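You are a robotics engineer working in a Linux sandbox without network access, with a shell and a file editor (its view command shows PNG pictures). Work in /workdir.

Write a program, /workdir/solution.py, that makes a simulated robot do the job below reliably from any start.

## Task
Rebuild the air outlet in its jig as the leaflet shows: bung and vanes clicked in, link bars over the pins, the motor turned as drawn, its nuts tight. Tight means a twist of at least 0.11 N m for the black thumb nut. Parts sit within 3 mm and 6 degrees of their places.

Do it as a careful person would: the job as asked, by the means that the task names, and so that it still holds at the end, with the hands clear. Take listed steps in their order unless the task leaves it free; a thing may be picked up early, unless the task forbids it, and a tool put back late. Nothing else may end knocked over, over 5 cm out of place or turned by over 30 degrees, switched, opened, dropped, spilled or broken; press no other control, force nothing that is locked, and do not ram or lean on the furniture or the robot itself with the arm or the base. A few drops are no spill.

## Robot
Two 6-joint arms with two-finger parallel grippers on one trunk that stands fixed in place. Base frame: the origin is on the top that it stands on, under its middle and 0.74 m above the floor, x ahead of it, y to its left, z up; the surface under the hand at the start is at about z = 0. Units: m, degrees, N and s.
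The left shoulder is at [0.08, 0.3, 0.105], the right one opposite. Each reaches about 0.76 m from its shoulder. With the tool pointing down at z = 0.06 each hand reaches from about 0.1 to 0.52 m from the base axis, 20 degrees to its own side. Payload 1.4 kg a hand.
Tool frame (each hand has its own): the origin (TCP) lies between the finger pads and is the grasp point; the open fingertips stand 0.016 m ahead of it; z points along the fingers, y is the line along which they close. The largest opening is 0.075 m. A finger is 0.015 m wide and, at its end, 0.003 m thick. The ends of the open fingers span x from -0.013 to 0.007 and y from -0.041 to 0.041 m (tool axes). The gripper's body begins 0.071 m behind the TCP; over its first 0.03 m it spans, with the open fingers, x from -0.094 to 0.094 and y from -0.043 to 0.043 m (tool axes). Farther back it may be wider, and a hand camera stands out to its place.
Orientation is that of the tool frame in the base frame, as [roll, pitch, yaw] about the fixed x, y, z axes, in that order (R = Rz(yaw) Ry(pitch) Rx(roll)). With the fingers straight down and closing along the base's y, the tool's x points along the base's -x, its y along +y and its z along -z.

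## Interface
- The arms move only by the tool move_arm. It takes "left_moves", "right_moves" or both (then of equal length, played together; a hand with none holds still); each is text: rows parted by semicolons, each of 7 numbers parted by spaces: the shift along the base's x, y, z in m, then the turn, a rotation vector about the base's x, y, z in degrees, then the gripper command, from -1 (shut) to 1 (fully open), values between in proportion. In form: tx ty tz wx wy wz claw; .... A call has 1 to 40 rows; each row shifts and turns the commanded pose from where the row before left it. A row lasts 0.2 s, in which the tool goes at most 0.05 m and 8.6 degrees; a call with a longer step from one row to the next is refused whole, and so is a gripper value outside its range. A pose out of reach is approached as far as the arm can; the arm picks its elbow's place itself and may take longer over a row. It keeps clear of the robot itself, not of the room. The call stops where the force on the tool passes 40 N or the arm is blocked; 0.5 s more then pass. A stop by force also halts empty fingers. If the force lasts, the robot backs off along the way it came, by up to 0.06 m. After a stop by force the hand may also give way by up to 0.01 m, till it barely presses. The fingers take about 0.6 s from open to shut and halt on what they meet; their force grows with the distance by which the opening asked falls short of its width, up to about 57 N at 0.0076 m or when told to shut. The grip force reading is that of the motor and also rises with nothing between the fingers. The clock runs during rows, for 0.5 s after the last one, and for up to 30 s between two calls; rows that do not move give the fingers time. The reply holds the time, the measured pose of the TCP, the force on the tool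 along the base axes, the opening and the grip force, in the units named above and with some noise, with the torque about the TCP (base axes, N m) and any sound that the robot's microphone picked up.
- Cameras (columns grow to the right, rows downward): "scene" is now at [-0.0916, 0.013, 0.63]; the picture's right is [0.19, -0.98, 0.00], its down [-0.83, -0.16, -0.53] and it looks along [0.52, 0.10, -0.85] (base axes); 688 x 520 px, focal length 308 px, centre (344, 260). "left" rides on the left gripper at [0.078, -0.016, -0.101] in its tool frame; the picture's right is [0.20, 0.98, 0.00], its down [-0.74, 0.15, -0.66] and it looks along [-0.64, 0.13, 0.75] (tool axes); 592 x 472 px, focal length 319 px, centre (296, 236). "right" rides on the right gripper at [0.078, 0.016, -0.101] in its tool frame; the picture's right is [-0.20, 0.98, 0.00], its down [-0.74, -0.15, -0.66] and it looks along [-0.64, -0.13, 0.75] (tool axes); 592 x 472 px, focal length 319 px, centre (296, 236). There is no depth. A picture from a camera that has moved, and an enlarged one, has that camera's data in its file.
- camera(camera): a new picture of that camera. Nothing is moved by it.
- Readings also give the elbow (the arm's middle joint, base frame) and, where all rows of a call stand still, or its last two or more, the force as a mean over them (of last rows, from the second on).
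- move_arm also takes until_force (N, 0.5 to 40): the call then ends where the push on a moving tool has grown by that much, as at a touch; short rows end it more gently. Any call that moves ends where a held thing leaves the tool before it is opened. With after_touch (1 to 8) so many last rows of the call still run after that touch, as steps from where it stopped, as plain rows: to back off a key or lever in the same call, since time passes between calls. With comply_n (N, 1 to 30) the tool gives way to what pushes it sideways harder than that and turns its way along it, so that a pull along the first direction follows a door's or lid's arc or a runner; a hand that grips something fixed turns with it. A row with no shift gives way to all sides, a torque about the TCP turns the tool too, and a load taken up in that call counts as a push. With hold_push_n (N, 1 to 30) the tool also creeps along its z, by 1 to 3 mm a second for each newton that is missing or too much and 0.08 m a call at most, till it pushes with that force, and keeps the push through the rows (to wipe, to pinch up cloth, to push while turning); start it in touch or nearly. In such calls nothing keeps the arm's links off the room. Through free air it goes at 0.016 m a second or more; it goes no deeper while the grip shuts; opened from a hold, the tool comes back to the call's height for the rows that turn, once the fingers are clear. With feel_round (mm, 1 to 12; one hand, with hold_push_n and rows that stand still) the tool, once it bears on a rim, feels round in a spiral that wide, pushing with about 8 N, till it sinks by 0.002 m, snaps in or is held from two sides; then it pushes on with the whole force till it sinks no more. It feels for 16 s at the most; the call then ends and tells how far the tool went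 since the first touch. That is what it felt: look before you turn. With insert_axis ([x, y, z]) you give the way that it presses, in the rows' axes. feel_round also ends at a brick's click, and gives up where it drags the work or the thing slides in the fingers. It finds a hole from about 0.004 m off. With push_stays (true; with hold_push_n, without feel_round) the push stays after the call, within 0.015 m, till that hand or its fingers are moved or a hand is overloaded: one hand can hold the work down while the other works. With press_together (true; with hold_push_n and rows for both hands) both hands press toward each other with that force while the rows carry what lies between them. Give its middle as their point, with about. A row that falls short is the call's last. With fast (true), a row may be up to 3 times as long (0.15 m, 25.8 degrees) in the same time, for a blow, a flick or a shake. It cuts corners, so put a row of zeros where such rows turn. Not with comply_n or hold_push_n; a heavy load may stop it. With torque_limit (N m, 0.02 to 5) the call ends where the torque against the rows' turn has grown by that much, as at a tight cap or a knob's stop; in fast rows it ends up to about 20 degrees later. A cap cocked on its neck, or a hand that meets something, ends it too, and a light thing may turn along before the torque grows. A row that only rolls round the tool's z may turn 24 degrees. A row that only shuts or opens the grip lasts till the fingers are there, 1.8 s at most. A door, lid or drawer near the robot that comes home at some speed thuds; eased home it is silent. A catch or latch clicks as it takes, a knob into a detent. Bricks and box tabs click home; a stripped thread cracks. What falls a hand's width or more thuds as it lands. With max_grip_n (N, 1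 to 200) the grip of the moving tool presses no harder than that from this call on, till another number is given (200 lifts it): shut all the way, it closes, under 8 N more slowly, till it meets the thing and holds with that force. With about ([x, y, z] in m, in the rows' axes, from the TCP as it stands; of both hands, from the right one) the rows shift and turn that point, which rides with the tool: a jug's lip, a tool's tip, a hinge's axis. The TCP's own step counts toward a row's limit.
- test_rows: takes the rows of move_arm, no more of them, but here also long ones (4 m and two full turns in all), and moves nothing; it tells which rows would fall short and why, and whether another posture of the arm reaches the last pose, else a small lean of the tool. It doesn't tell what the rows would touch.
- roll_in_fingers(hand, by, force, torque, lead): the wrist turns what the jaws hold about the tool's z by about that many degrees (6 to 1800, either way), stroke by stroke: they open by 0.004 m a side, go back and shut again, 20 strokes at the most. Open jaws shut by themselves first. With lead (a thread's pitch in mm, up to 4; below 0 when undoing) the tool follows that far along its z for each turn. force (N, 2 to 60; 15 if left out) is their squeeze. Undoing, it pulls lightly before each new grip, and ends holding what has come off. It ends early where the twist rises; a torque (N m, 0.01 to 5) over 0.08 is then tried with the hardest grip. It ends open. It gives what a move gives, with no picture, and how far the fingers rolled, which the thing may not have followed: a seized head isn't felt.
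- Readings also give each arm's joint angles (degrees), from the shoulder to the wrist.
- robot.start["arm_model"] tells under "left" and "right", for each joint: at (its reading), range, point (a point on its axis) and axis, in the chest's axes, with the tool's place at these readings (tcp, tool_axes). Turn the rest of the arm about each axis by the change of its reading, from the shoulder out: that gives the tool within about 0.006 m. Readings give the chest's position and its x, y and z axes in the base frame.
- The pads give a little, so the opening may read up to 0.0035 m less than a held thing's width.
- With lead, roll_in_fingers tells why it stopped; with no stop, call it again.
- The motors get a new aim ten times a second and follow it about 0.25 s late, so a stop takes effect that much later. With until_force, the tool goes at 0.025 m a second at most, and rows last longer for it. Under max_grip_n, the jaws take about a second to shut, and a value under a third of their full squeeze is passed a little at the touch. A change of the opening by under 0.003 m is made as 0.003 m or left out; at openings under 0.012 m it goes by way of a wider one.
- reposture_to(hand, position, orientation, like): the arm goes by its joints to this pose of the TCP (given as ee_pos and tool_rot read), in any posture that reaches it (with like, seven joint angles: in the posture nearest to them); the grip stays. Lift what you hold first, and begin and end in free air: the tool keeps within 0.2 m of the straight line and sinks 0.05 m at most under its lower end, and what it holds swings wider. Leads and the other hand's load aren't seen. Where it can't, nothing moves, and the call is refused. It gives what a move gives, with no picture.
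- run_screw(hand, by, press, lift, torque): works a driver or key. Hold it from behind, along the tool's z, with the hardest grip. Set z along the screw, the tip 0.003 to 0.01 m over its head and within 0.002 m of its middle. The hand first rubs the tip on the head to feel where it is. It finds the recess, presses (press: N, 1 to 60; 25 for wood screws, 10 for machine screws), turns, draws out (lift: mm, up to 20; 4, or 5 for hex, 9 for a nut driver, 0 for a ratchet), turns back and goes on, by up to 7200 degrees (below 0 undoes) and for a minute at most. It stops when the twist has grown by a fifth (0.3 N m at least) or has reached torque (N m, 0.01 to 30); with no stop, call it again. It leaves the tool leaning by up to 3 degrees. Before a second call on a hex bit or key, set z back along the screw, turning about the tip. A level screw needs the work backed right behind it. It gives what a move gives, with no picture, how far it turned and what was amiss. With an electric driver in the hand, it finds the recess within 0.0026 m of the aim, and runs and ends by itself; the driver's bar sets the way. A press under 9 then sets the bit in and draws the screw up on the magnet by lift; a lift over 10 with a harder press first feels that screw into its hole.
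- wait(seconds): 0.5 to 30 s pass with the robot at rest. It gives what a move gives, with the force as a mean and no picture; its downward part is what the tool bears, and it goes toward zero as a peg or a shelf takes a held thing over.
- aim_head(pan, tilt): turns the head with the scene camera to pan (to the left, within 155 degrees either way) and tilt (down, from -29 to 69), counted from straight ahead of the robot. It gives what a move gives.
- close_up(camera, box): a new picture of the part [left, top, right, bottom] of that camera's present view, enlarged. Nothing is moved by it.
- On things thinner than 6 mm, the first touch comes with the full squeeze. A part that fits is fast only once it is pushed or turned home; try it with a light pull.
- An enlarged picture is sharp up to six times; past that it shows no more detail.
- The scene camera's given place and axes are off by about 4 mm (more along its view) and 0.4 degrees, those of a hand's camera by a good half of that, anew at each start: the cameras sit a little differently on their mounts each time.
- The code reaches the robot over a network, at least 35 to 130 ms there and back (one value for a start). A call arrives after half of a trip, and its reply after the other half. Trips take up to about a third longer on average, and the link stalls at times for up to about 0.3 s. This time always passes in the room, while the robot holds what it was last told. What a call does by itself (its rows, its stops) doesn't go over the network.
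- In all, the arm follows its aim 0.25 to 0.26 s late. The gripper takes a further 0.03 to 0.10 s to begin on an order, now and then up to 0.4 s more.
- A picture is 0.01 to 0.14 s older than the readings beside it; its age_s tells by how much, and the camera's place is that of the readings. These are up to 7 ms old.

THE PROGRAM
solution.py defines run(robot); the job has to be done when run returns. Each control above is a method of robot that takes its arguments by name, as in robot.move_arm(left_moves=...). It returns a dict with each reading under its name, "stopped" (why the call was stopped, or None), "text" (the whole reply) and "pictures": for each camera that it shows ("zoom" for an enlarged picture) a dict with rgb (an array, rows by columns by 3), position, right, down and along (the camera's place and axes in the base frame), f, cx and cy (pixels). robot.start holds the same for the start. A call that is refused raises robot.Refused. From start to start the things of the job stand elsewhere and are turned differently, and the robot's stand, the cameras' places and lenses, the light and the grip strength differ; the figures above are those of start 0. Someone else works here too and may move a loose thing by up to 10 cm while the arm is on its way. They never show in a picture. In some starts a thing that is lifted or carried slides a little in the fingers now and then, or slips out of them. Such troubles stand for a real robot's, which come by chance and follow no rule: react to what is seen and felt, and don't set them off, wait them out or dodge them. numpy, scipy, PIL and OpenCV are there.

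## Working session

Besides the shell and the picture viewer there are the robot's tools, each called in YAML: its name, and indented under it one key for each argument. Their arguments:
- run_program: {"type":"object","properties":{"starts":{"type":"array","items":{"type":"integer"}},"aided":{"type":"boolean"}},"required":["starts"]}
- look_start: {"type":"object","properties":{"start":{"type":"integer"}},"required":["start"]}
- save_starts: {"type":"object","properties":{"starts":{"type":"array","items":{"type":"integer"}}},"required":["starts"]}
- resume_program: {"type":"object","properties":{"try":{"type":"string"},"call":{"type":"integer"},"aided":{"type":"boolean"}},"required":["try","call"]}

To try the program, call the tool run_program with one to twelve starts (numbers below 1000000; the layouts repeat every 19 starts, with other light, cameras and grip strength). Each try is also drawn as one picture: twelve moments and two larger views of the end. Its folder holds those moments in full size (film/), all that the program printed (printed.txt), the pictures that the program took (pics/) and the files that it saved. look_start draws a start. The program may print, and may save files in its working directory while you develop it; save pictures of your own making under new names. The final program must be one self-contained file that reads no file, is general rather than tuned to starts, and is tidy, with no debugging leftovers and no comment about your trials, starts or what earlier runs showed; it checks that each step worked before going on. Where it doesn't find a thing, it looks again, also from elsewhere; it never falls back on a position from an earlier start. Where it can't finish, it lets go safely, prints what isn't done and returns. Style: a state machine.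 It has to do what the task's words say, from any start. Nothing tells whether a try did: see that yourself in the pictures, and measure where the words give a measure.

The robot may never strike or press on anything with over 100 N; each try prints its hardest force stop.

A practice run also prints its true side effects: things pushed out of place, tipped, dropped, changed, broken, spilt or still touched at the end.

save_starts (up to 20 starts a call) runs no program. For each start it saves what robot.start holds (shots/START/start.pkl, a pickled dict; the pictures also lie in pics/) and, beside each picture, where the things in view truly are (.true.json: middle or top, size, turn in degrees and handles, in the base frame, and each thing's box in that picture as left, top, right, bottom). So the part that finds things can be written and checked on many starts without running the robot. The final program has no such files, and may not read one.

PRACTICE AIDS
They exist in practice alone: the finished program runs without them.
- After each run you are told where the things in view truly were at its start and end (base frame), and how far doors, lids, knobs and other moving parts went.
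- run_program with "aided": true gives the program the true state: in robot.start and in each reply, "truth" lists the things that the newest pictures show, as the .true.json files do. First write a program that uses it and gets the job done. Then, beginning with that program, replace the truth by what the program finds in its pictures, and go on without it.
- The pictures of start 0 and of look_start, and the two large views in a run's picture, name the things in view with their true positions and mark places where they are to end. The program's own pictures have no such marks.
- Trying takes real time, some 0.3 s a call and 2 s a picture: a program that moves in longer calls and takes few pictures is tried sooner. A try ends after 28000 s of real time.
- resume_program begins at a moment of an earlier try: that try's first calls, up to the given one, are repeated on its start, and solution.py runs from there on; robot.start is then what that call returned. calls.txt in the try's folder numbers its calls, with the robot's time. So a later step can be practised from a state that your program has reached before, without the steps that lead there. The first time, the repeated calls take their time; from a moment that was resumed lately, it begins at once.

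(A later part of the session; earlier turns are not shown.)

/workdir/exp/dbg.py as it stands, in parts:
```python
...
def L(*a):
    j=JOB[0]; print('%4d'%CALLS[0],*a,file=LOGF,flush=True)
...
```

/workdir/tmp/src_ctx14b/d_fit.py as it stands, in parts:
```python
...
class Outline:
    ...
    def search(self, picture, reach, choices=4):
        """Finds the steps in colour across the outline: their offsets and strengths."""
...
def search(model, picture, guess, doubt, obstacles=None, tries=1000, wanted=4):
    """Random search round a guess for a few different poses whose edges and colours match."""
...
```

View /workdir/tmp/m.png

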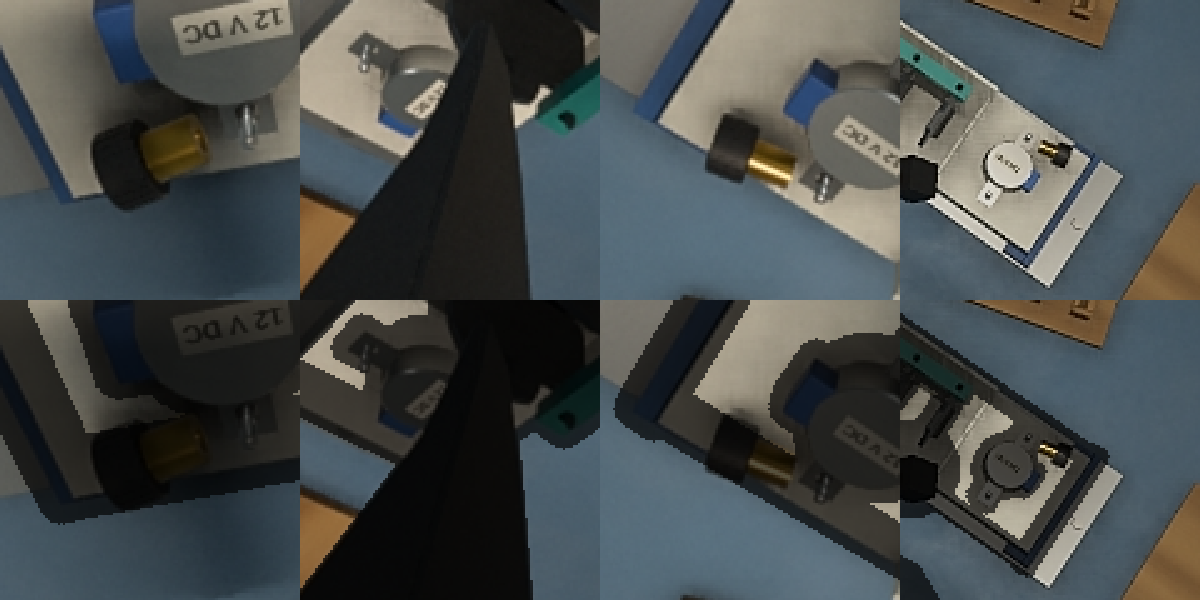

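```bash
cd /workdir; cat > tmp/hs.py <<'E'
import re,glob,numpy as np
rows=[]; n={}
for f in sorted(glob.glob('runs/03[136]_start*/log.txt')):
    name=None; L=open(f).read().split('\n')
    for i,l in enumerate(L):
        m=re.match(r'\s*(\d+) (\S.*?) (\w+) t\d+ real',l)
        if m: name,state=m.group(2),m.group(3)
        m=re.match(r'\s*(\d+)\s+held (.*) shift \[(.*?)\] \[(.*?)\] (\w+)',l)
        if m:
            fs=[tuple(map(float,x.split('/'))) for x in m.group(2).split()]; sc=[a+.5*b-.045*k for k,(a,b) in enumerate(fs)]
            k=int(np.argmax(sc)); sh=np.array(m.group(3).split(),float); ro=np.array(m.group(4).split(),float); kind=name.rstrip(' 0123456789')
            n[kind]=n.get(kind,0)+1
            if (k>0 or np.linalg.norm(sh)>2.2 or np.abs(ro).max()>3.5) and state=='insert':
                nxt=next((x for x in L[i:i+60] if 'press 4' in x),''); o=re.search(r'off \[(.*?)\]',nxt)
                rows.append((kind,f[5:16],m.group(1),m.group(2),k,round(sc[k]+.045*k-sc[0],2),sh.tolist(),ro.tolist(),m.group(5),o and o.group(1)))
print(n)
for r in sorted(rows):
    if r[0]!='vane': print(*r)
print([r[5] for r in rows if r[0]=='vane'])
E
python3 tmp/hs.py | cut -c1-170
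```

```text
{'drain bung': 91, 'vane': 574, 'link bar': 147, 'motor': 86, 'nut': 193}
drain bung 031_start47 58 0.48/0.81 0.90/0.83 0.88/0.83 1 0.43 [2.3, 10.0, 2.1] [0.9, -9.7, -0.0] n026  0.5 -0.2  1.9
drain bung 033_start58 52 0.91/0.88 0.96/0.88 0.96/0.88 1 0.05 [-0.9, -0.1, 0.4] [0.2, -0.2, 0.1] n022  0.4 -0.9  1.7
link bar 031_start46 291 0.76/0.53 0.93/0.64 0.94/0.64 1 0.23 [0.1, 0.7, 11.5] [-1.3, -1.2, 0.1] n074 0.1 0.1 3.3
link bar 031_start46 315 1.00/0.66 1.00/0.67 0.99/0.67 0 0.0 [0.1, 2.9, 5.1] [1.7, -1.5, -0.0] n080  0.   0.3 -0.3
link bar 033_start61 291 1.00/0.70 0.99/0.70 1.00/0.71 0 0.0 [-0.1, 2.7, 1.7] [-0.4, -0.4, 0.0] n065 -1.6  0.3 -0.3
motor 031_start51 406 0.84/0.77 0.86/0.77 0.85/0.77 0 0.0 [-1.7, -1.6, -0.7] [1.0, -0.0, -5.3] n109 -1.7 -0.6  0. 
motor 033_start61 316 0.82/0.58 0.82/0.58 0.82/0.58 0 0.0 [0.4, 0.4, 0.9] [0.7, -0.7, 3.9] n070 -0.9  0.4 -0. 
nut 031_start46 419 0.96/0.38 1.00/0.40 0.98/0.40 1 0.05 [-0.5, -0.7, -2.4] [0.0, -2.5, 0.0] n107 -0.5 -1.2 -2.9
nut 031_start46 421 0.92/0.41 0.98/0.41 1 0.06 [-0.0, 0.0, -0.2] [-0.0, -0.2, -0.0] n108 -0.5 -1.2 -2.9
nut 031_start47 361 0.96/0.25 1.00/0.25 1.00/0.25 0 0.0 [-0.2, -1.3, -1.9] [0.1, -1.9, 0.0] n095 -1.2 -0.5 -0.9
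nut 031_start48 431 0.93/0.27 1.00/0.28 1.00/0.28 1 0.08 [-0.3, 0.0, -3.2] [-0.0, -1.0, -0.0] n117 2.7 0.1 4.5
nut 031_start48 537 0.90/0.36 0.96/0.39 1 0.07 [0.0, 0.3, -2.1] [-0.1, -2.6, -0.1] n128  0.2  2.1 -1.1
nut 031_start49 409 0.94/0.18 1.00/0.19 1.00/0.19 1 0.06 [-0.7, -0.8, -2.7] [-0.1, -2.7, -0.0] n121 -1.3 -0.2 -2.5
nut 031_start51 449 0.96/0.38 1.00/0.40 1.00/0.40 1 0.05 [-0.6, -0.9, -6.1] [0.0, -0.5, 0.0] n119  0.2 -0.8 -2.9
nut 031_start52 546 0.92/0.41 0.98/0.41 0.96/0.41 1 0.06 [-0.6, 0.7, -2.6] [-0.2, -2.1, 0.0] n171 -0.3 -0.7  2.1
nut 031_start53 369 0.94/0.31 0.98/0.33 0.98/0.33 1 0.05 [-0.6, -1.4, -4.2] [-0.0, -2.2, 0.0] n106 -0.6  0.3  2.6
nut 031_start54 392 0.93/0.38 0.98/0.39 1.00/0.39 1 0.05 [-0.2, -0.5, -3.2] [0.0, -2.3, -0.0] n109  0.2 -0.8 -1.6
nut 031_start54 483 0.87/0.37 0.98/0.37 0.98/0.37 1 0.11 [-0.4, -1.5, -4.0] [-0.0, -2.7, -0.0] n117  0.7 -0.9  1.3
nut 031_start55 376 0.96/0.38 1.00/0.39 1.00/0.39 1 0.05 [-0.2, -0.8, -1.4] [-0.0, -0.9, 0.0] n100 -0.4  0.8 -0.4
nut 033_start57 374 0.93/0.41 0.98/0.43 0.98/0.43 1 0.06 [-0.3, 0.1, -2.8] [-0.2, -1.9, 0.1] n098 -0.2 -0.4 -1. 
nut 033_start58 322 0.94/0.36 0.98/0.37 0.98/0.37 1 0.05 [-0.4, -1.4, -0.8] [-0.1, 0.4, -0.0] n082 -0.3  0.1  0.7
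nut 033_start58 324 0.92/0.24 0.96/0.26 1 0.05 [-0.0, 0.0, -0.1] [-0.0, 0.0, 0.0] n083 -0.3  0.1  0.7
nut 033_start58 425 0.90/0.23 0.93/0.25 0.94/0.25 0 0.0 [-0.5, -0.6, -3.3] [-0.1, -1.9, -0.0] n094 -0.4 -0.2 -1.6
nut 033_start59 392 0.88/0.43 0.96/0.43 0.98/0.43 1 0.08 [-0.4, 0.5, -2.7] [-0.1, -1.6, -0.0] n104 -0.6  1.   2. 
nut 033_start59 486 0.94/0.42 0.98/0.43 0.96/0.42 1 0.05 [-0.6, 0.4, -2.0] [0.0, -1.6, 0.0] n113 1.  0.6 4.3
nut 033_start61 457 0.93/0.42 1.00/0.43 1.00/0.43 1 0.07 [-0.6, 0.1, -2.8] [-0.0, -1.9, 0.1] n093 -0.6 -0.4 -1.6
nut 033_start62 351 0.86/0.45 0.91/0.46 1 0.06 [-0.5, -0.4, -2.9] [-0.1, -3.7, -0.0] n088 -0.4  1.5 -1.8
nut 033_start62 459 0.91/0.35 0.98/0.37 0.96/0.37 1 0.08 [-0.3, -0.1, -2.6] [-0.0, -2.7, -0.0] n097  0.6  0.7 -1.1
nut 033_start66 473 0.98/0.41 0.98/0.42 0.98/0.42 0 0.0 [-0.7, 0.7, -2.5] [-0.1, -1.8, 0.0] n099  1.1 -1.3  5.4
nut 033_start67 379 0.93/0.33 1.00/0.33 1.00/0.33 1 0.07 [0.1, -1.3, -4.4] [0.0, -2.4, -0.0] n095  0.6  0.1 -1.9
nut 033_start67 469 0.90/0.40 0.96/0.41 0.96/0.41 1 0.06 [0.0, 0.3, -2.3] [-0.0, -2.4, -0.0] n104 -0.4  0.7 -1.1
nut 033_start68 382 0.96/0.16 1.00/0.18 1.00/0.18 1 0.05 [-0.4, -0.5, -2.4] [-0.0, -2.5, -0.0] n106 -0.6 -0.1  0.1
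nut 033_start68 468 0.92/0.33 0.98/0.34 1 0.06 [-0.4, 0.0, -2.3] [-0.1, -2.9, -0.1] n114 -0.2 -0.7 -2.3
nut 036_start70 373 0.92/0.26 0.98/0.25 1 0.05 [0.7, 3.8, -3.2] [-0.1, 7.8, 0.0] n090  0.5 -0.6  2.8
nut 036_start70 381 0.81/0.34 0.90/0.34 0.90/0.34 1 0.09 [-0.1, 1.2, -3.4] [-0.1, 1.5, -0.0] n092  0.7 -1.1  1. 
nut 036_start72 358 0.90/0.27 0.98/0.29 0.98/0.29 1 0.09 [-0.3, -0.3, -2.9] [-0.0, -1.9, 0.0] n101 -0.7 -0.4 -1.3
nut 036_start72 443 0.90/0.42 0.95/0.42 0.95/0.42 1 0.05 [0.2, 0.3, -2.2] [-0.1, -2.3, -0.0] n108  0.5 -1.1  4.8
nut 036_start73 373 0.90/0.34 1.00/0.35 1.00/0.35 1 0.1 [-0.4, 0.1, -2.9] [-0.1, -2.3, -0.1] n106  0.3 -0.5  0.7
nut 036_start73 460 0.89/0.34 0.98/0.35 0.98/0.35 1 0.09 [-0.3, -1.6, -3.9] [0.0, -3.1, 0.0] n112  0.1 -0.4 -1.6
nut 036_start76 357 0.94/0.15 1.00/0.17 1 0.07 [-0.3, -0.0, -2.2] [-0.0, -2.9, -0.0] n091 -0.2  0.1 -1.2
nut 036_start78 386 0.96/0.38 0.89/0.39 0.96/0.39 0 0.0 [0.1, -2.1, -2.7] [-0.1, 0.6, 0.0] n106 -0.5 -0.5 -0. 
nut 036_start79 376 0.90/0.45 0.98/0.46 0.96/0.46 1 0.08 [-1.4, -0.3, -3.9] [0.0, -3.0, -0.0] n110  0.1 -1.3 -1.3
nut 036_start79 486 0.93/0.42 0.97/0.43 0.93/0.42 0 0.0 [-0.8, 0.9, -2.1] [-0.2, -1.9, 0.0] n121 -0.5 -0.1  0.5
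nut 036_start79 488 0.92/0.43 0.97/0.43 1 0.05 [0.3, -0.0, -0.7] [-0.1, -0.0, 0.1] n122 -0.5 -0.1  0.5
[0.11, 0.05, 0.05, 0.05, 0.05, 0.05, 0.07, 0.4, 0.06, 0.0, 0.07, 0.0, 0.06, 0.06, 0.08, 0.0, 0.0, 0.05, 0.06, 0.08, 0.06, 0.05, 0.1, 0.07, 0.0, 0.0, 0.06, 0.06, 0.05, 0.0
```

```bash
cd /workdir && ls && wc -l src/*.py
```

```text
build.py
dev.py
dry.py
ed.py
exp
fit_boards.py
fit_fingers.py
fit_frame.py
fit_more.py
fit_motor.py
fit_parts.py
fit_vane.py
fit_vane2.py
fr1.py
fr2.py
fr3.py
fr4.py
fr5.py
fr6.py
fr7.py
fr8.py
kin.py
lib0.py
mock.py
mont.py
pics
runs
shots
snap.py
solution.py
src
start0
t1.py
tmp
   113 src/a_head.py
   195 src/b_shape.py
   161 src/c_models.py
   376 src/d_fit.py
   357 src/e_arm.py
   142 src/f_kinds.py
   150 src/g_world.py
   252 src/h_plan.py
   114 src/i_scout.py
   561 src/j_job.py
  2421 total
```

```bash
cd /workdir && cat src/i_scout.py
```

```text
# -------------------------------------------------------------------- finding things

class Scout:
    """Finds things in the cameras' pictures and keeps the world up to date."""

    def __init__(self, world, arms):
        self.world, self.arms = world, arms

    def hide_robot(self, picture):
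        for middles, radii in [arm.balls() for arm in self.arms] + [(MAST_BALLS[:, :3], MAST_BALLS[:, 3])]:
            picture.hide_balls(middles, radii)
        return picture

    def obstacles(self, picture, thing, placed):
        """What may hide a thing, in the camera's axes."""
        company = [other for other in self.world.things if thing in (other, other.board)]
        shape = self.world.shapes(company, apply(placed, thing.kind.middle))
        if thing.kind is RAIL_BOARDS:
            shape += join(BAR_BODY.mute().at(placed @ seat) for seat in RAIL_SEATS)
        return shape.at(inv(picture.pose))

    def take_bearings(self, eye, picture, without=()):
        """Corrects an arm's calibration by the frame, if its picture shows that."""
        world = self.world
        if world.frame is None:
            return False
        obstacles = world.shapes([world.things[0], *world.clicked_in(), *without], world.frame[:3, 3], 0.3)
        return eye.find_frame(picture, world.model(world.things[0]), world.frame, obstacles.at(inv(picture.pose)))

    def fit(self, picture, thing, guesses, doubts, expected):
        """The best pose of a thing near one of some guesses, or None.

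        Less is asked of what was expected there, but not of a strayed vane: seen edge on, it half fits in any tilt.
        """
        kind, model, to_camera = thing.kind, self.world.model(thing), inv(picture.pose)
        share, count = (0.1, 20) if expected else (0.4, 50) if kind.size > 0.3 else (0.7, 20)
        best, placed = None, None
        for guess in guesses:
            obstacles = self.obstacles(picture, thing, guess)
            fit = locate(model, picture, to_camera @ guess, kind.doubt(guess, *doubts), obstacles)
            fit.share = picture.sees(apply(fit.pose, kind.dots), obstacles).mean()
            fit.striking = fit.share > kind.glimpse and fit.support + fit.colour > 1.55
            fit.merit -= fit.share < share and not fit.striking
            if best is None or fit.merit > best.merit:
                best, placed = fit, picture.pose @ fit.pose
                if kind.round:
                    placed = placed @ turn(EZ, -as_six(inv(guess) @ placed)[5])
        support = best.support + 0.2 * (expected and not (kind is VANES and thing.strayed))
        plain = best.share >= share and support > kind.plain and support + best.colour > 1.05
        return placed if best.count >= count and (plain or best.striking) else None

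    def check(self, eye, thing, margin, *doubts, flip=False):
        """Looks whether a thing is near where it is thought to be, and notes just where."""
        whole = thing.board or thing
        picture = eye.look((whole if flip else thing).kind.around((whole if flip else thing).pose, margin))
        if thing.fitted:
            self.take_bearings(eye, picture)
        guesses = [whole.pose]
        if flip and len(whole.kind.symmetries) == 1:
            guesses.append(pose(whole.middle) @ turn(EZ, np.pi) @ pose(-whole.middle) @ whole.pose)
        placed = self.fit(picture, whole, guesses, doubts, True)
        if placed is None or self.world.twin_at(whole, placed):
            return False
        self.world.move(whole, placed if thing.fitted or thing.board else thing.kind.laid(placed))
        return True

    def survey(self, eye):
        """Takes a picture and looks all over it for what is missing.  Tells whether it shows the frame."""
        world, picture = self.world, eye.look()
        framed = eye.arm and self.take_bearings(eye, picture)
        world.note_table(self.hide_robot(picture))
        in_view = picture.covered
        for kind in KINDS:
            for thing in world.lost(kind):
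                grounds = (*BOARD_KINDS, FRAMES) if thing.strayed else BOARD_KINDS
                others = [other.shape() for other in world.known() if not (kind.grasps and other.kind in grounds)]
                others += [JIG_RIM.at(other.pose) for other in world.known(FRAMES)]
                others += [BASE_PLATE.at(arm.chain.foot) for arm in self.arms]
                picture.covered = in_view.copy()
                picture.mask(join(others).at(inv(picture.pose)), 4 * MM)
                if not self.spot(eye, picture, thing):
                    break
        return framed

    def spot(self, eye, picture, thing):
        """Scans a picture for a thing's colours, and takes a closer look at the likeliest places."""
        world, kind, origin = self.world, thing.kind, picture.pose[:3, 3]
        rests = kind.rests[:1]
        if thing.strayed and kind.grasps:
            rests = [shift(z=height * MM) @ rest for rest in kind.rests for height in (0, DECK)]
        found = [hit for rest in rests for hit in scan(world.model(thing), picture, rest, world.inside)
                 if kind is not LEAFLETS or abs(yaw_of(hit[1])) < 50 * DEG]
        found = [guess for score, guess in sorted(found, key=lambda hit: -hit[0])[:12] if score > 0.45]
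        for _ in range(3):
            if not found:
                break
            middle = apply(found[0], kind.middle)
            same = [np.linalg.norm(apply(guess, kind.middle) - middle) < 0.4 * kind.size for guess in found]
            guesses = [world.settle(kind, guess, origin) for guess, near in zip(found, same) if near][:4]
            found = [guess for guess, near in zip(found, same) if not near]
            close = picture if kind.size > 0.3 else self.hide_robot(eye.look(kind.around(guesses[0], 0.03), 5))
            width, swivel = 3 + 40 * kind.size, 3 + 0.3 / kind.size
            rounds = [(width, width, 4, tilt, tilt, swivel) for tilt in ((1, 12) if kind.grasps else (1,))]
            if kind is VANES:
                close.mask(join(other.shape() for other in world.known(VANES, NUTS)).at(inv(close.pose)), MM)
                guesses, rounds = tumble(VANE_PROFILE, close, middle), [(4, 4, 6, 5, 5, 5)]
            for doubts in rounds:
                placed = self.fit(close, thing, guesses, doubts, False)
                if placed is not None and world.admit(thing, world.settle(kind, placed, origin)):
                    return True
        return False
```

```bash
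cd /workdir && cat src/j_job.py | head -290
```

```text
# -------------------------------------------------------------------------- the job

class Hold:
    """A part between the pads.  They centre and square it; in their plane it may shift and turn."""

    def __init__(self, arm, grasp, thing):
        self.arm, self.grasp, self.thing = arm, grasp, thing
        self.pads = inv(grasp.pose) @ grasp.pads
        free = self.freedoms()
        away = as_six(inv(arm.tool() @ self.pads) @ thing.pose @ grasp.pads)
        self.pose = self.pads @ offset(free @ np.linalg.lstsq(free, away, rcond=None)[0]) @ inv(grasp.pads)

    def freedoms(self):
        """The motions that the pads allow, in their axes: up, level, a tilt, and a spin of what is round."""
        up = unit(self.arm.tool()[2, :3] * (1, 0, 1))
        spin = self.grasp.pads[2, :3] * (not self.grasp.flat and not self.thing.kind.round)
        return block_diag(np.c_[up, np.cross(EY, up)], np.c_[EY, spin])

    def doubt(self, up, level, tilt):
        """Covariance in the part's axes of such motions (mm, degrees)."""
        free = self.freedoms() * (up * MM, level * MM, tilt * DEG, max(tilt, 2) * DEG)
        change = adjoint(inv(self.pose) @ self.pads)
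        return change @ (free @ free.T + spread(0.1, 0.4, 0.1, 0.7, 0.1, 0.7)) @ change.T

    def placed(self):
        return self.arm.tool() @ self.pose

    def firm(self):
        return self.arm.gap > 0.45 * self.grasp.width

    def balls(self):
        points = apply(self.pose, self.thing.kind.dots)
        return np.c_[points, np.full(len(points), 2 * MM)]


class Step:
    """One line of the leaflet, and how far it has got."""

    def __init__(self, name, kind, seat):
        self.name, self.kind, self.seat = name, kind, seat
        self.thing, self.done = None, False
        self.setbacks = self.effort = 0
        self.twists, self.drags = [], [0.05]


class State(Enum):
    SURVEY = auto()
    CHOOSE = auto()
    FIND = auto()
    PLAN = auto()
    PICK = auto()
    SET_DOWN = auto()
    HAND_OVER = auto()
    INSERT = auto()
    FEEL = auto()
    PRESS = auto()
    RELEASE = auto()
    CHECK = auto()
    REACH_NUT = auto()
    WIND = auto()
    CHECK_NUT = auto()
    RECOVER = auto()
    FINISH = auto()
    DONE = auto()


class Job:
    """The state machine.  Each state is the method of its name, which returns the next state."""

    PARK = np.array([0, -25, 95, 70, 90, 0]) * DEG
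    MOST_SETBACKS, MOST_STATES = 8, 110
    SPIRAL = 2.2 * MM * np.array([(0, 0), (0, 1), (1, 1), (1, 0), (1, -1), (0, -1), (-1, -1), (-1, 0), (-1, 1), (0, 0),
                                  (1, 0), (2, 0.5), (2, -0.5), (1, 0), (-1, 0), (-2, -0.5), (-2, 0.5), (-1, 0), (0, 0)])
    SLIDES = (1, 1, 1.5), (5, 1.5, 4), (8, 6, 12)
    NUT_GRASP, NUT_OPENING = hand((0, 0, 29 * MM)), 42 * MM
    NUT_SQUEEZE, TIGHT = 45, 0.2

    def __init__(self, robot):
        self.robot = robot
        self.arms = [Arm(robot, side) for side in ("left", "right")]
        self.eyes = {arm: Eye(robot, arm.side, arm) for arm in self.arms}
        self.scene = Eye(robot, "scene")
        self.world = World()
        self.scout = Scout(self.world, self.arms)
        self.steps = [Step(*step) for step in LEAFLET_STEPS]
        self.step, self.arm = self.steps[0], self.arms[0]
        self.move = None
        self.views = {arm: [] for arm in self.arms}

    def run(self):
        state = State.SURVEY
        while state is not State.DONE:
            self.step.effort += 1
            if self.step.effort > self.MOST_STATES or self.step.setbacks >= self.MOST_SETBACKS:
                state = State.FINISH
            try:
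                state = getattr(self, state.name.lower())()
            except (Setback, self.robot.Refused) as trouble:
                print("%s, %s: %s" % (self.step.name, state.name.lower(), trouble))
                self.step.setbacks += 1
                self.arm.mishaps.append(self.arm.true_angles())
                state = State.RECOVER

    # -- getting about

    @property
    def eye(self):
        return self.eyes[self.arm]

    @property
    def hold(self):
        return self.arm.hold

    @property
    def seat(self):
        return self.world.frame @ self.step.seat

    def other(self, arm):
        return self.arms[arm is self.arms[0]]

    def space(self, arm, without=(), parked=True, caution=1.0):
        other = self.other(arm)
        return Space(self.world, arm, other, self.PARK if parked else other.true_angles(), without, caution)

    def travel(self, posture):
        """Takes the working arm, with what it holds, to a posture.  If it is hemmed in, it goes back as it came."""
        arm, hold = self.arm, self.hold
        space = self.space(arm, [hold.thing] if hold else [], parked=False)
        while (way := space.route(posture, arm.gap, hold.balls() if hold else Space.NO_LOAD)) is None:
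            if not arm.trail:
                arm.mishaps.append(posture)
                raise Setback("the %s arm finds no clear way" % arm.side)
            arm.travel([arm.true_angles(), arm.trail.pop()])
        arm.travel(way)
        arm.trail = list(way[1:][-2:])
        if hold and not hold.firm():
            raise Setback("the part has slipped out")

    def back_off(self):
        """Draws the empty hand back along its fingers or, failing that, upward."""
        tool = self.arm.tool()
        for goal in (tool @ shift(z=-0.03), shift(z=0.03) @ tool):
            with suppress(Setback, self.robot.Refused):
                self.arm.steer(goal, 8 * MM, free=False)
                return

    def use(self, arm, alone=True):
        """Makes an arm the working one.  If it is to work alone, the other gets out of its way."""
        if arm is not self.arm:
            if alone and np.abs(self.arm.true_angles() - self.PARK).max() > 6 * DEG:
                self.travel(self.PARK)
            arm.take(self.arm.reply)
            arm.reset_aim()
            self.arm = arm

    def best_view(self, arm, points, weights):
        """The new viewpoint from which an arm sees the most of some points, and how much that is."""
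        eye, q = self.eyes[arm], self.space(arm).viewpoints()
        cameras = arm.chain.tool(q) @ eye.mount
        seen = (points - cameras[:, None, :3, 3]) @ cameras[:, :3, :3]
        pixels = eye.whole.project(seen)
        shown = eye.whole.shows(pixels, 10) & (eye.whole.sample(pixels, eye.whole.covered)[..., 0] == 0)
        worth = (shown * sharpness(seen, eye.whole.f)) @ weights
        for before in self.views[arm]:
            worth *= 1 - np.exp(-np.sum((q - before) ** 2, 1) / (45 * DEG) ** 2)
        return worth.max(), q[worth.argmax()]

    def look_over(self, arms, points, weights=None):
        """Looks at some points from the best new viewpoint of any of some arms.  Tells whether the frame shows."""
        views = [(*self.best_view(arm, points, np.ones(len(points)) if weights is None else weights), arm)
                 for arm in arms]
        _, posture, arm = max(views, key=lambda view: view[0] * (1 + (view[2] is self.arm)))
        self.use(arm)
        self.views[arm].append(posture)
        self.travel(posture)
        return self.scout.survey(self.eye)

    def search(self, found, most):
        """Looks at ever new parts of the table till something is found."""
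        world = self.world
        for _ in range(most):
            if found():
                break
            cells = world.inside(world.CELLS, 0.03)
            self.look_over(self.arms, world.CELLS[cells], world.interest[cells])
        return found()

    # -- the states

    def survey(self):
        """Finds the frame, learns both arms' errors from it, and finds the other things."""
        world = self.world
        self.scout.survey(self.scene)
        for arm in self.arms:
            self.use(arm)
            self.travel(self.PARK)
            self.eye.find_mount()
        self.scout.survey(self.scene)
        if not self.search(lambda: world.frame is not None, 8):
            raise Setback("the frame is not found")
        marks = apply(world.frame, spots((0,), np.linspace(-225, 225, 16), DECK)[0])
        for arm in self.arms:
            framed = (self.look_over([arm], marks) for _ in range(7))
            if not all(any(framed) for _ in range(4)):
                raise Setback("the %s camera does not find the frame" % arm.side)
        self.search(lambda: not world.lost(), 10)
        return State.CHOOSE

    def choose(self):
        """Takes up the first step that isn't done, with the leftmost part of its kind that isn't put off."""
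        steps = [step for step in self.steps if not step.done]
        if not steps:
            return State.FINISH
        step = self.step = steps[0]
        if not step.thing:
            for arm in self.arms:
                arm.mishaps.clear()
            taken = [other.thing for other in self.steps]
            step.thing = max((thing for thing in self.world.things if thing.kind is step.kind and thing not in taken),
                             key=lambda thing: (not thing.put_off, -1 if thing.pose is None else thing.pose[1, 3]))
        return State.PLAN

    def find(self):
        """Looks for the part where it may be, then everywhere, and at last in its seat."""
        world, thing = self.world, self.step.thing
        self.views = {arm: [] for arm in self.arms}
        self.scout.survey(self.eye)
        if self.search(lambda: thing.pose is not None, 6):
            return State.PLAN
        world.interest[:], thing.strayed = 1, True
        self.scout.survey(self.scene)
        if self.search(lambda: thing.pose is not None, 12):
            return State.PLAN
        if not thing.board:
            self.look_over(self.arms, self.seat[None, :3, 3])
            thing.pose = self.seat
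            if self.scout.check(self.eye, thing, 0.04, 2, 2, 4, 3, 3, 3):
                return State.PLAN
            thing.pose = None
        raise Setback("it is not found")

    def plan(self):
        """Chooses the next carry, for the hand that holds the part or for either."""
        thing = self.step.thing
        if self.other(self.arm).hold:
            thing.pose = self.other(self.arm).hold.placed()
            self.use(self.other(self.arm))
        hold = self.hold
        if thing.pose is None:
            return State.FIND
        if thing.fitted:
            return State.REACH_NUT if self.step.twists else State.CHECK
        for caution in (1, 0.4, -0.2, -1):
            spaces = [self.space(arm, [thing], caution=caution) for arm in self.arms]
            if move := plan_move(self.world, spaces, thing, self.seat, hold):
                self.move = move
                break
        else:
            if thing.strayed and not (hold or thing.put_off):
                thing.put_off, self.step.thing = True, None
            elif not hold:
                self.world.forget(thing.board or thing, thing.middle)
            raise Setback("no hand can bring it to its place")
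        if hold:
            return self.delivery()
        thing.pose = thing.pose @ self.move.taken
        return State.PICK

    def delivery(self):
        return State.INSERT if self.move.final else State.HAND_OVER if self.move.taker else State.SET_DOWN

    def pick(self):
        thing, grasp, arm = self.step.thing, self.move.grasp, self.move.arm
        planned = thing.pose
        self.use(arm)
        self.travel(arm.postures(standoff(planned @ grasp.pose)))
        arm.grip(grasp.opening)
        if not self.scout.check(self.eye, thing, 0.03, 7, 7, 4, 3, 3, 7, flip=True):
            return self.miss()
        if not close_to(thing.pose, planned, 8 * MM, 8 * DEG):
            return State.PLAN
        arm.steer(thing.pose @ grasp.pose @ shift(z=-0.016), 0.01)
        if not self.scout.check(self.eye, thing, 0.018, 1.5, 1.5, 1.5, 1, 1, 2):
            arm.steer(standoff(thing.pose @ grasp.pose), 0.01)
            return self.miss()
        self.seize(grasp)
        if self.move.final and thing.kind.sits(thing.pose, self.seat, 4.5 * MM, 6 * DEG):
            return State.PRESS
```

```bash
cd /workdir && cat src/j_job.py | tail -n +291
```

```text
        arm.steer(shift(z=0.02) @ arm.tool(), free=False)
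        return self.delivery()

    def seize(self, grasp):
        """Brings the open hand round the part, shuts it, and checks that it has the part as planned."""
        arm, thing = self.arm, self.step.thing
        arm.approach(thing.pose @ grasp.pose, 0.012 * arm.tool()[:3, 2], 1.8 * MM, 2 * DEG)
        if not close_to(arm.tool(), thing.pose @ grasp.pose, 3.5 * MM, 4 * DEG):
            raise Setback("the hand does not get round it")
        if grasp.by_touch:
            arm.press(thing.pose @ grasp.pose, -5 * EZ)
        arm.grip(0)
        if arm.gap < 0.45 * grasp.width:
            thing.board = None
            self.world.forget(thing, thing.middle)
            raise Setback("the fingers shut on nothing")
        if not -3.5 * MM < arm.gap - grasp.width < 1.5 * MM:
            raise Setback("the fingers shut to %.1f mm" % (arm.gap / MM))
        arm.hold, thing.board, arm.clicked = Hold(arm, grasp, thing), None, False

    def miss(self):
        """The part is not where it was: it has to be looked for."""
        thing = self.step.thing
        print("%s: it is not where it was" % self.step.name)
        self.step.setbacks += 0.5
        thing.fitted = False
        self.world.forget(thing.board or thing, thing.middle)
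        return State.FIND

    def look_at_load(self, *doubts):
        """Takes a picture of the held part and what is under it, and notes how it lies in the hand.

        The doubts are tried in turn; one that is wider counts only if it gives a better fit.
        """
        hold, eye = self.hold, self.eye
        kind = hold.thing.kind
        picture = eye.look(kind.around(hold.placed(), max(0.015, 0.05 - kind.size / 2)))
        whole = picture.cover
        picture.cover += kind.model.shape.mute().at(inv(eye.mount) @ hold.pose)
        framed = self.scout.take_bearings(eye, picture, [hold.thing])
        picture.cover = whole
        fits = [locate(kind.model, picture, inv(eye.mount) @ hold.pose, hold.doubt(*doubt)) for doubt in doubts]
        fit = fits[np.argmax([fit.support + 0.5 * fit.colour - 0.045 * k for k, fit in enumerate(fits)])]
        if fit.support > 0.5:
            hold.pose = eye.mount @ fit.pose
        return framed

    def set_down(self):
        arm, hold, put = self.arm, self.hold, self.move.put
        self.travel(arm.postures(shift(z=0.025) @ put @ inv(hold.pose)))
        self.look_at_load(*self.SLIDES)
        arm.steer(put @ inv(hold.pose), 4 * MM, free=False)
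        arm.press(put @ inv(hold.pose), -3 * EZ)
        return State.RELEASE

    def hand_over(self):
        """Holds the part out for the other hand, and lets go once that has it."""
        giver, hold, (taker, grasp) = self.arm, self.hold, self.move.taker
        self.travel(giver.postures(self.move.put @ inv(hold.pose)))
        self.look_at_load(*self.SLIDES)
        hold.thing.pose = hold.placed()
        self.use(taker, alone=False)
        self.travel(taker.postures(hold.thing.pose @ grasp.pose @ shift(z=-0.05)))
        taker.grip(grasp.opening)
        taker.steer(hold.thing.pose @ grasp.pose @ shift(z=-0.028))
        self.scout.check(self.eye, hold.thing, 0.02, 3, 3, 3, 2, 2, 2)
        self.seize(grasp)
        giver.hold = None
        self.use(giver, alone=False)
        giver.grip(hold.grasp.opening)
        self.back_off()
        return State.PLAN

    def height(self):
        """How far the held part is over its seat."""
        return self.hold.placed()[2, 3] - self.move.put[2, 3]

    def aside(self):
        """How far the held part is beside its seat."""
        return np.linalg.norm((self.hold.placed() - self.move.put)[:2, 3])

    def insert(self):
        """Brings the part over its seat, lines it up by sight, and lowers it."""
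        arm, hold, put, entry = self.arm, self.hold, self.move.put, self.step.kind.entry
        self.travel(arm.postures(shift(z=entry + 0.014) @ put @ inv(hold.pose)))
        self.look_at_load(*self.SLIDES)
        over = shift(z=entry + 0.004) @ put
        arm.steer(over @ inv(hold.pose))
        if not self.look_at_load((0.7, 0.7, 1), (5, 1.5, 4)) and not self.scout.take_bearings(
                self.eye, self.eye.look(), [hold.thing]):
            raise Setback("the frame is not seen")
        arm.approach(over @ inv(hold.pose), -0.009 * EZ, np.array([1, 0.9, 4]) * MM, 1.2 * DEG, 2)
        arm.steer(shift(z=0.002) @ put @ inv(hold.pose), 3 * MM, free=False)
        arm.press(arm.tool(), -4 * EZ, put[:3, 3])
        return State.FEEL if self.height() > 0.5 * entry else State.PRESS

    def feel(self):
        """Slides the part about on the rim that it stands on, till it sinks."""
        arm, hold, put = self.arm, self.hold, self.move.put
        rim = self.height()
        for point in self.SPIRAL[:10 if self.step.kind is NUTS else None]:
            goal = shift(*point, self.height()) @ put
            force = 2 * unit((goal - hold.placed())[:3, 3]) - 5 * EZ
            arm.steer(goal @ inv(hold.pose), 1.2 * MM, free=False, rest=1,
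                      give=arm.give(arm.true_angles(), force, goal[:3, 3]))
            rim = max(rim, self.height())
            if self.height() < rim - 3.5 * MM:
                break
        return State.PRESS

    def press(self):
        """Pushes the part home, harder and harder; if it stays high, it is lifted for a new try."""
        arm, hold, kind = self.arm, self.hold, self.step.kind
        home = arm.tool()
        for force in range(5, kind.push + 1, 4):
            if arm.clicked or (not kind.clicks and self.height() < 0.5 * MM):
                break
            home[2, 3] = arm.tool()[2, 3] - np.clip(self.height(), None, 3 * MM)
            try:
                arm.press(home, -force * EZ, self.move.put[:3, 3])
            except Stopped:
                break
        for _ in range(1 if self.height() < 2.5 * MM else 2):
            home[2, 3] = arm.tool()[2, 3] - min(self.height(), 0)
            arm.press(home, np.zeros(3))
        if not hold.firm():
            raise Setback("the part has slipped out")
        touch, aside = self.height(), self.aside()
        if (touch > 2.5 * MM or aside > 6 * MM) and not (kind.clicks and arm.clicked):
            arm.steer(shift(z=kind.entry + 0.005 - min(touch, 0)) @ arm.tool(), free=False)
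            hold.pose = inv(arm.tool()) @ shift(z=min(kind.entry - touch, 0)) @ hold.placed()
            raise Setback("it stands %.0f mm over its seat and %.0f mm beside it" % (touch / MM, aside / MM))
        if kind.clicks and not arm.clicked:
            print("%s: no click was heard" % self.step.name)
            hold.thing.strayed = True
        hold.thing.fitted = True
        return State.RELEASE

    def release(self):
        hold, self.arm.hold = self.hold, None
        hold.thing.pose = self.move.put
        self.arm.grip(hold.grasp.opening)
        self.back_off()
        return State.PLAN

    def check(self):
        """Looks whether the part sits where it should; if that isn't plain, also from elsewhere."""
        step, thing, seat = self.step, self.step.thing, self.move.put
        clicked, seen = step.kind.clicks and self.arm.clicked, False
        leeway = np.array([3, 3, 5.5 if step.kind is NUTS else 3]) * MM
        for margin, elsewhere in ((0.025, False), (0.07, False), (0.04, True)):
            if elsewhere:
                self.look_over([self.arm], seat[None, :3, 3])
            if self.scout.check(self.eye, thing, margin, 1, 1, 2, 1.5, 1.5, 1.5):
                seen = True
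                if step.kind.sits(thing.pose, seat, leeway, 6 * DEG):
                    break
        else:
            if clicked:
                print("%s: it clicked in, but the pictures do not bear that out" % step.name)
            elif seen:
                thing.fitted = False
                raise Setback("it does not sit in its place")
            elif step.kind is not NUTS:
                return self.miss()
        if step.kind is NUTS:
            return State.REACH_NUT
        thing.pose, thing.fast, step.done = seat, step.kind.clicks, True
        return State.CHOOSE

    def nut_tools(self, angles, rise=0.0):
        """Tool poses round the nut, turned so far from the arm's line to it."""
        x, y, z = self.seat[:3, 3]
        bearing = np.arctan2(y - self.arm.chain.points[0, 1], x - self.arm.chain.points[0, 0])
        return flat_pose(x, y, z + rise, bearing + np.asarray(angles) * DEG) @ self.NUT_GRASP

    def swing(self, start, end, sink=0.0, **options):
        angles = np.linspace(start, end, int(abs(end - start) / 7.5) + 2)[1:]
        self.arm.follow(self.arm.postures(self.nut_tools(angles, -sink)), **options)

    def reach_nut(self):
        """Brings the nearer hand down round the nut, wound up for a stroke."""
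        self.use(min(self.arms, key=lambda arm: np.linalg.norm(arm.chain.points[0] - self.seat[:3, 3])))
        arm = self.arm
        self.travel(arm.postures(self.nut_tools(90, 0.03)))
        arm.grip(self.NUT_OPENING)
        self.scout.take_bearings(self.eye, self.eye.look())
        arm.approach(self.nut_tools(90, 0.016), -0.012 * EZ, 3.5 * MM, 3 * DEG)
        arm.steer(self.nut_tools(90), free=False)
        return State.WIND

    def wind(self):
        """Gives the nut a stroke: half a turn, or a short one once it resists.

        It is tight when, in two of three strokes, the twist less the wrist's own drag was well over what is asked.
        """
        arm, step = self.arm, self.step
        arm.grip(0, max_grip_n=self.NUT_SQUEEZE if len(step.twists) < 18 else 200)
        if arm.gap < 8 * MM:
            step.twists, step.thing.fitted = [], False
        if abs(arm.gap - 17 * MM) > 2.5 * MM:
            raise Setback("the fingers shut to %.1f mm" % (arm.gap / MM))
        end = 45 if step.twists and step.twists[-1] > self.TIGHT / 2 else -90
        try:
            self.swing(90, end, 1.5 * MM, free=False, rest=1, torque_limit=self.TIGHT)
            step.twists.append(arm.torque[2] - np.median(step.drags))
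        except Stopped:
            rolled_off = arm.gap < 8 * MM
            step.twists.append(self.TIGHT * (0.9 if rolled_off else 1))
        arm.grip(self.NUT_OPENING, max_grip_n=200)
        if sum(twist >= self.TIGHT for twist in step.twists[-3:]) >= 2:
            return State.CHECK_NUT
        self.swing(wrap(yaw_of(arm.tool()) - yaw_of(self.nut_tools(0))) / DEG, 90)
        step.drags.append(-arm.torque[2])
        return State.WIND

    def check_nut(self):
        """Looks whether the nut resists because it is down, not because it jams on the way."""
        nut = self.step.thing
        self.back_off()
        nut.pose = down = shift(z=-THREAD * MM) @ self.seat
        self.scout.take_bearings(self.eye, self.eye.look())
        if self.scout.check(self.eye, nut, 0.05, 0.5, 0.5, 2, 0.7, 0.7, 0.1) and nut.pose[2, 3] > down[2, 3] + 2.7 * MM:
            self.step.twists = [0] * len(self.step.twists)
            raise Setback("it stands %.1f mm high" % ((nut.pose - down)[2, 3] / MM))
        nut.pose, self.step.done = down, True
        return State.CHOOSE

    def recover(self):
        """Gets the hand free after a setback, and goes on from what is known."""
        arm, hold = self.arm, self.hold
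        if hold:
            there = self.aside() < 0.012 and not self.move.taker
            if hold.firm():
                return State.PRESS if there and self.move.final and self.height() < 3 * MM else State.PLAN
            arm.hold, hold.thing.pose, hold.thing.strayed = None, self.move.put, True
            if not there:
                self.world.forget(hold.thing, hold.placed()[:3, 3])
        with suppress(Setback, self.robot.Refused):
            if arm.claw == -1:
                arm.grip(arm.gap + 0.02, max_grip_n=200)
        if arm.tool()[2, 3] < 0.085 or self.other(arm).hold:
            self.back_off()
        return State.CHOOSE if self.world.frame is not None else State.SURVEY

    def let_go(self):
        """Lowers what the hand holds till it rests on something, and opens the hand."""
        arm, hold, self.arm.hold = self.arm, self.hold, None
        if hold:
            low = apply(hold.placed(), hold.thing.kind.corners)[:, 2].min()
            with suppress(Setback, self.robot.Refused):
                arm.steer(shift(z=-low) @ arm.tool(), free=False, until_force=6)
            hold.thing.pose = hold.placed()
        self.recover()

    def finish(self):
        """Lets go, takes the hands away and tells what isn't done."""
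        for arm in self.arm, self.other(self.arm):
            try:
                self.use(arm, alone=False)
                self.let_go()
                self.travel(self.PARK)
            except (Setback, self.robot.Refused) as trouble:
                print("the %s arm is not parked: %s" % (arm.side, trouble))
        left = [step.name for step in self.steps if not step.done]
        print("Not done: " + ", ".join(left) if left else "The outlet is rebuilt.")
        return State.DONE


def run(robot):
    Job(robot).run()
```

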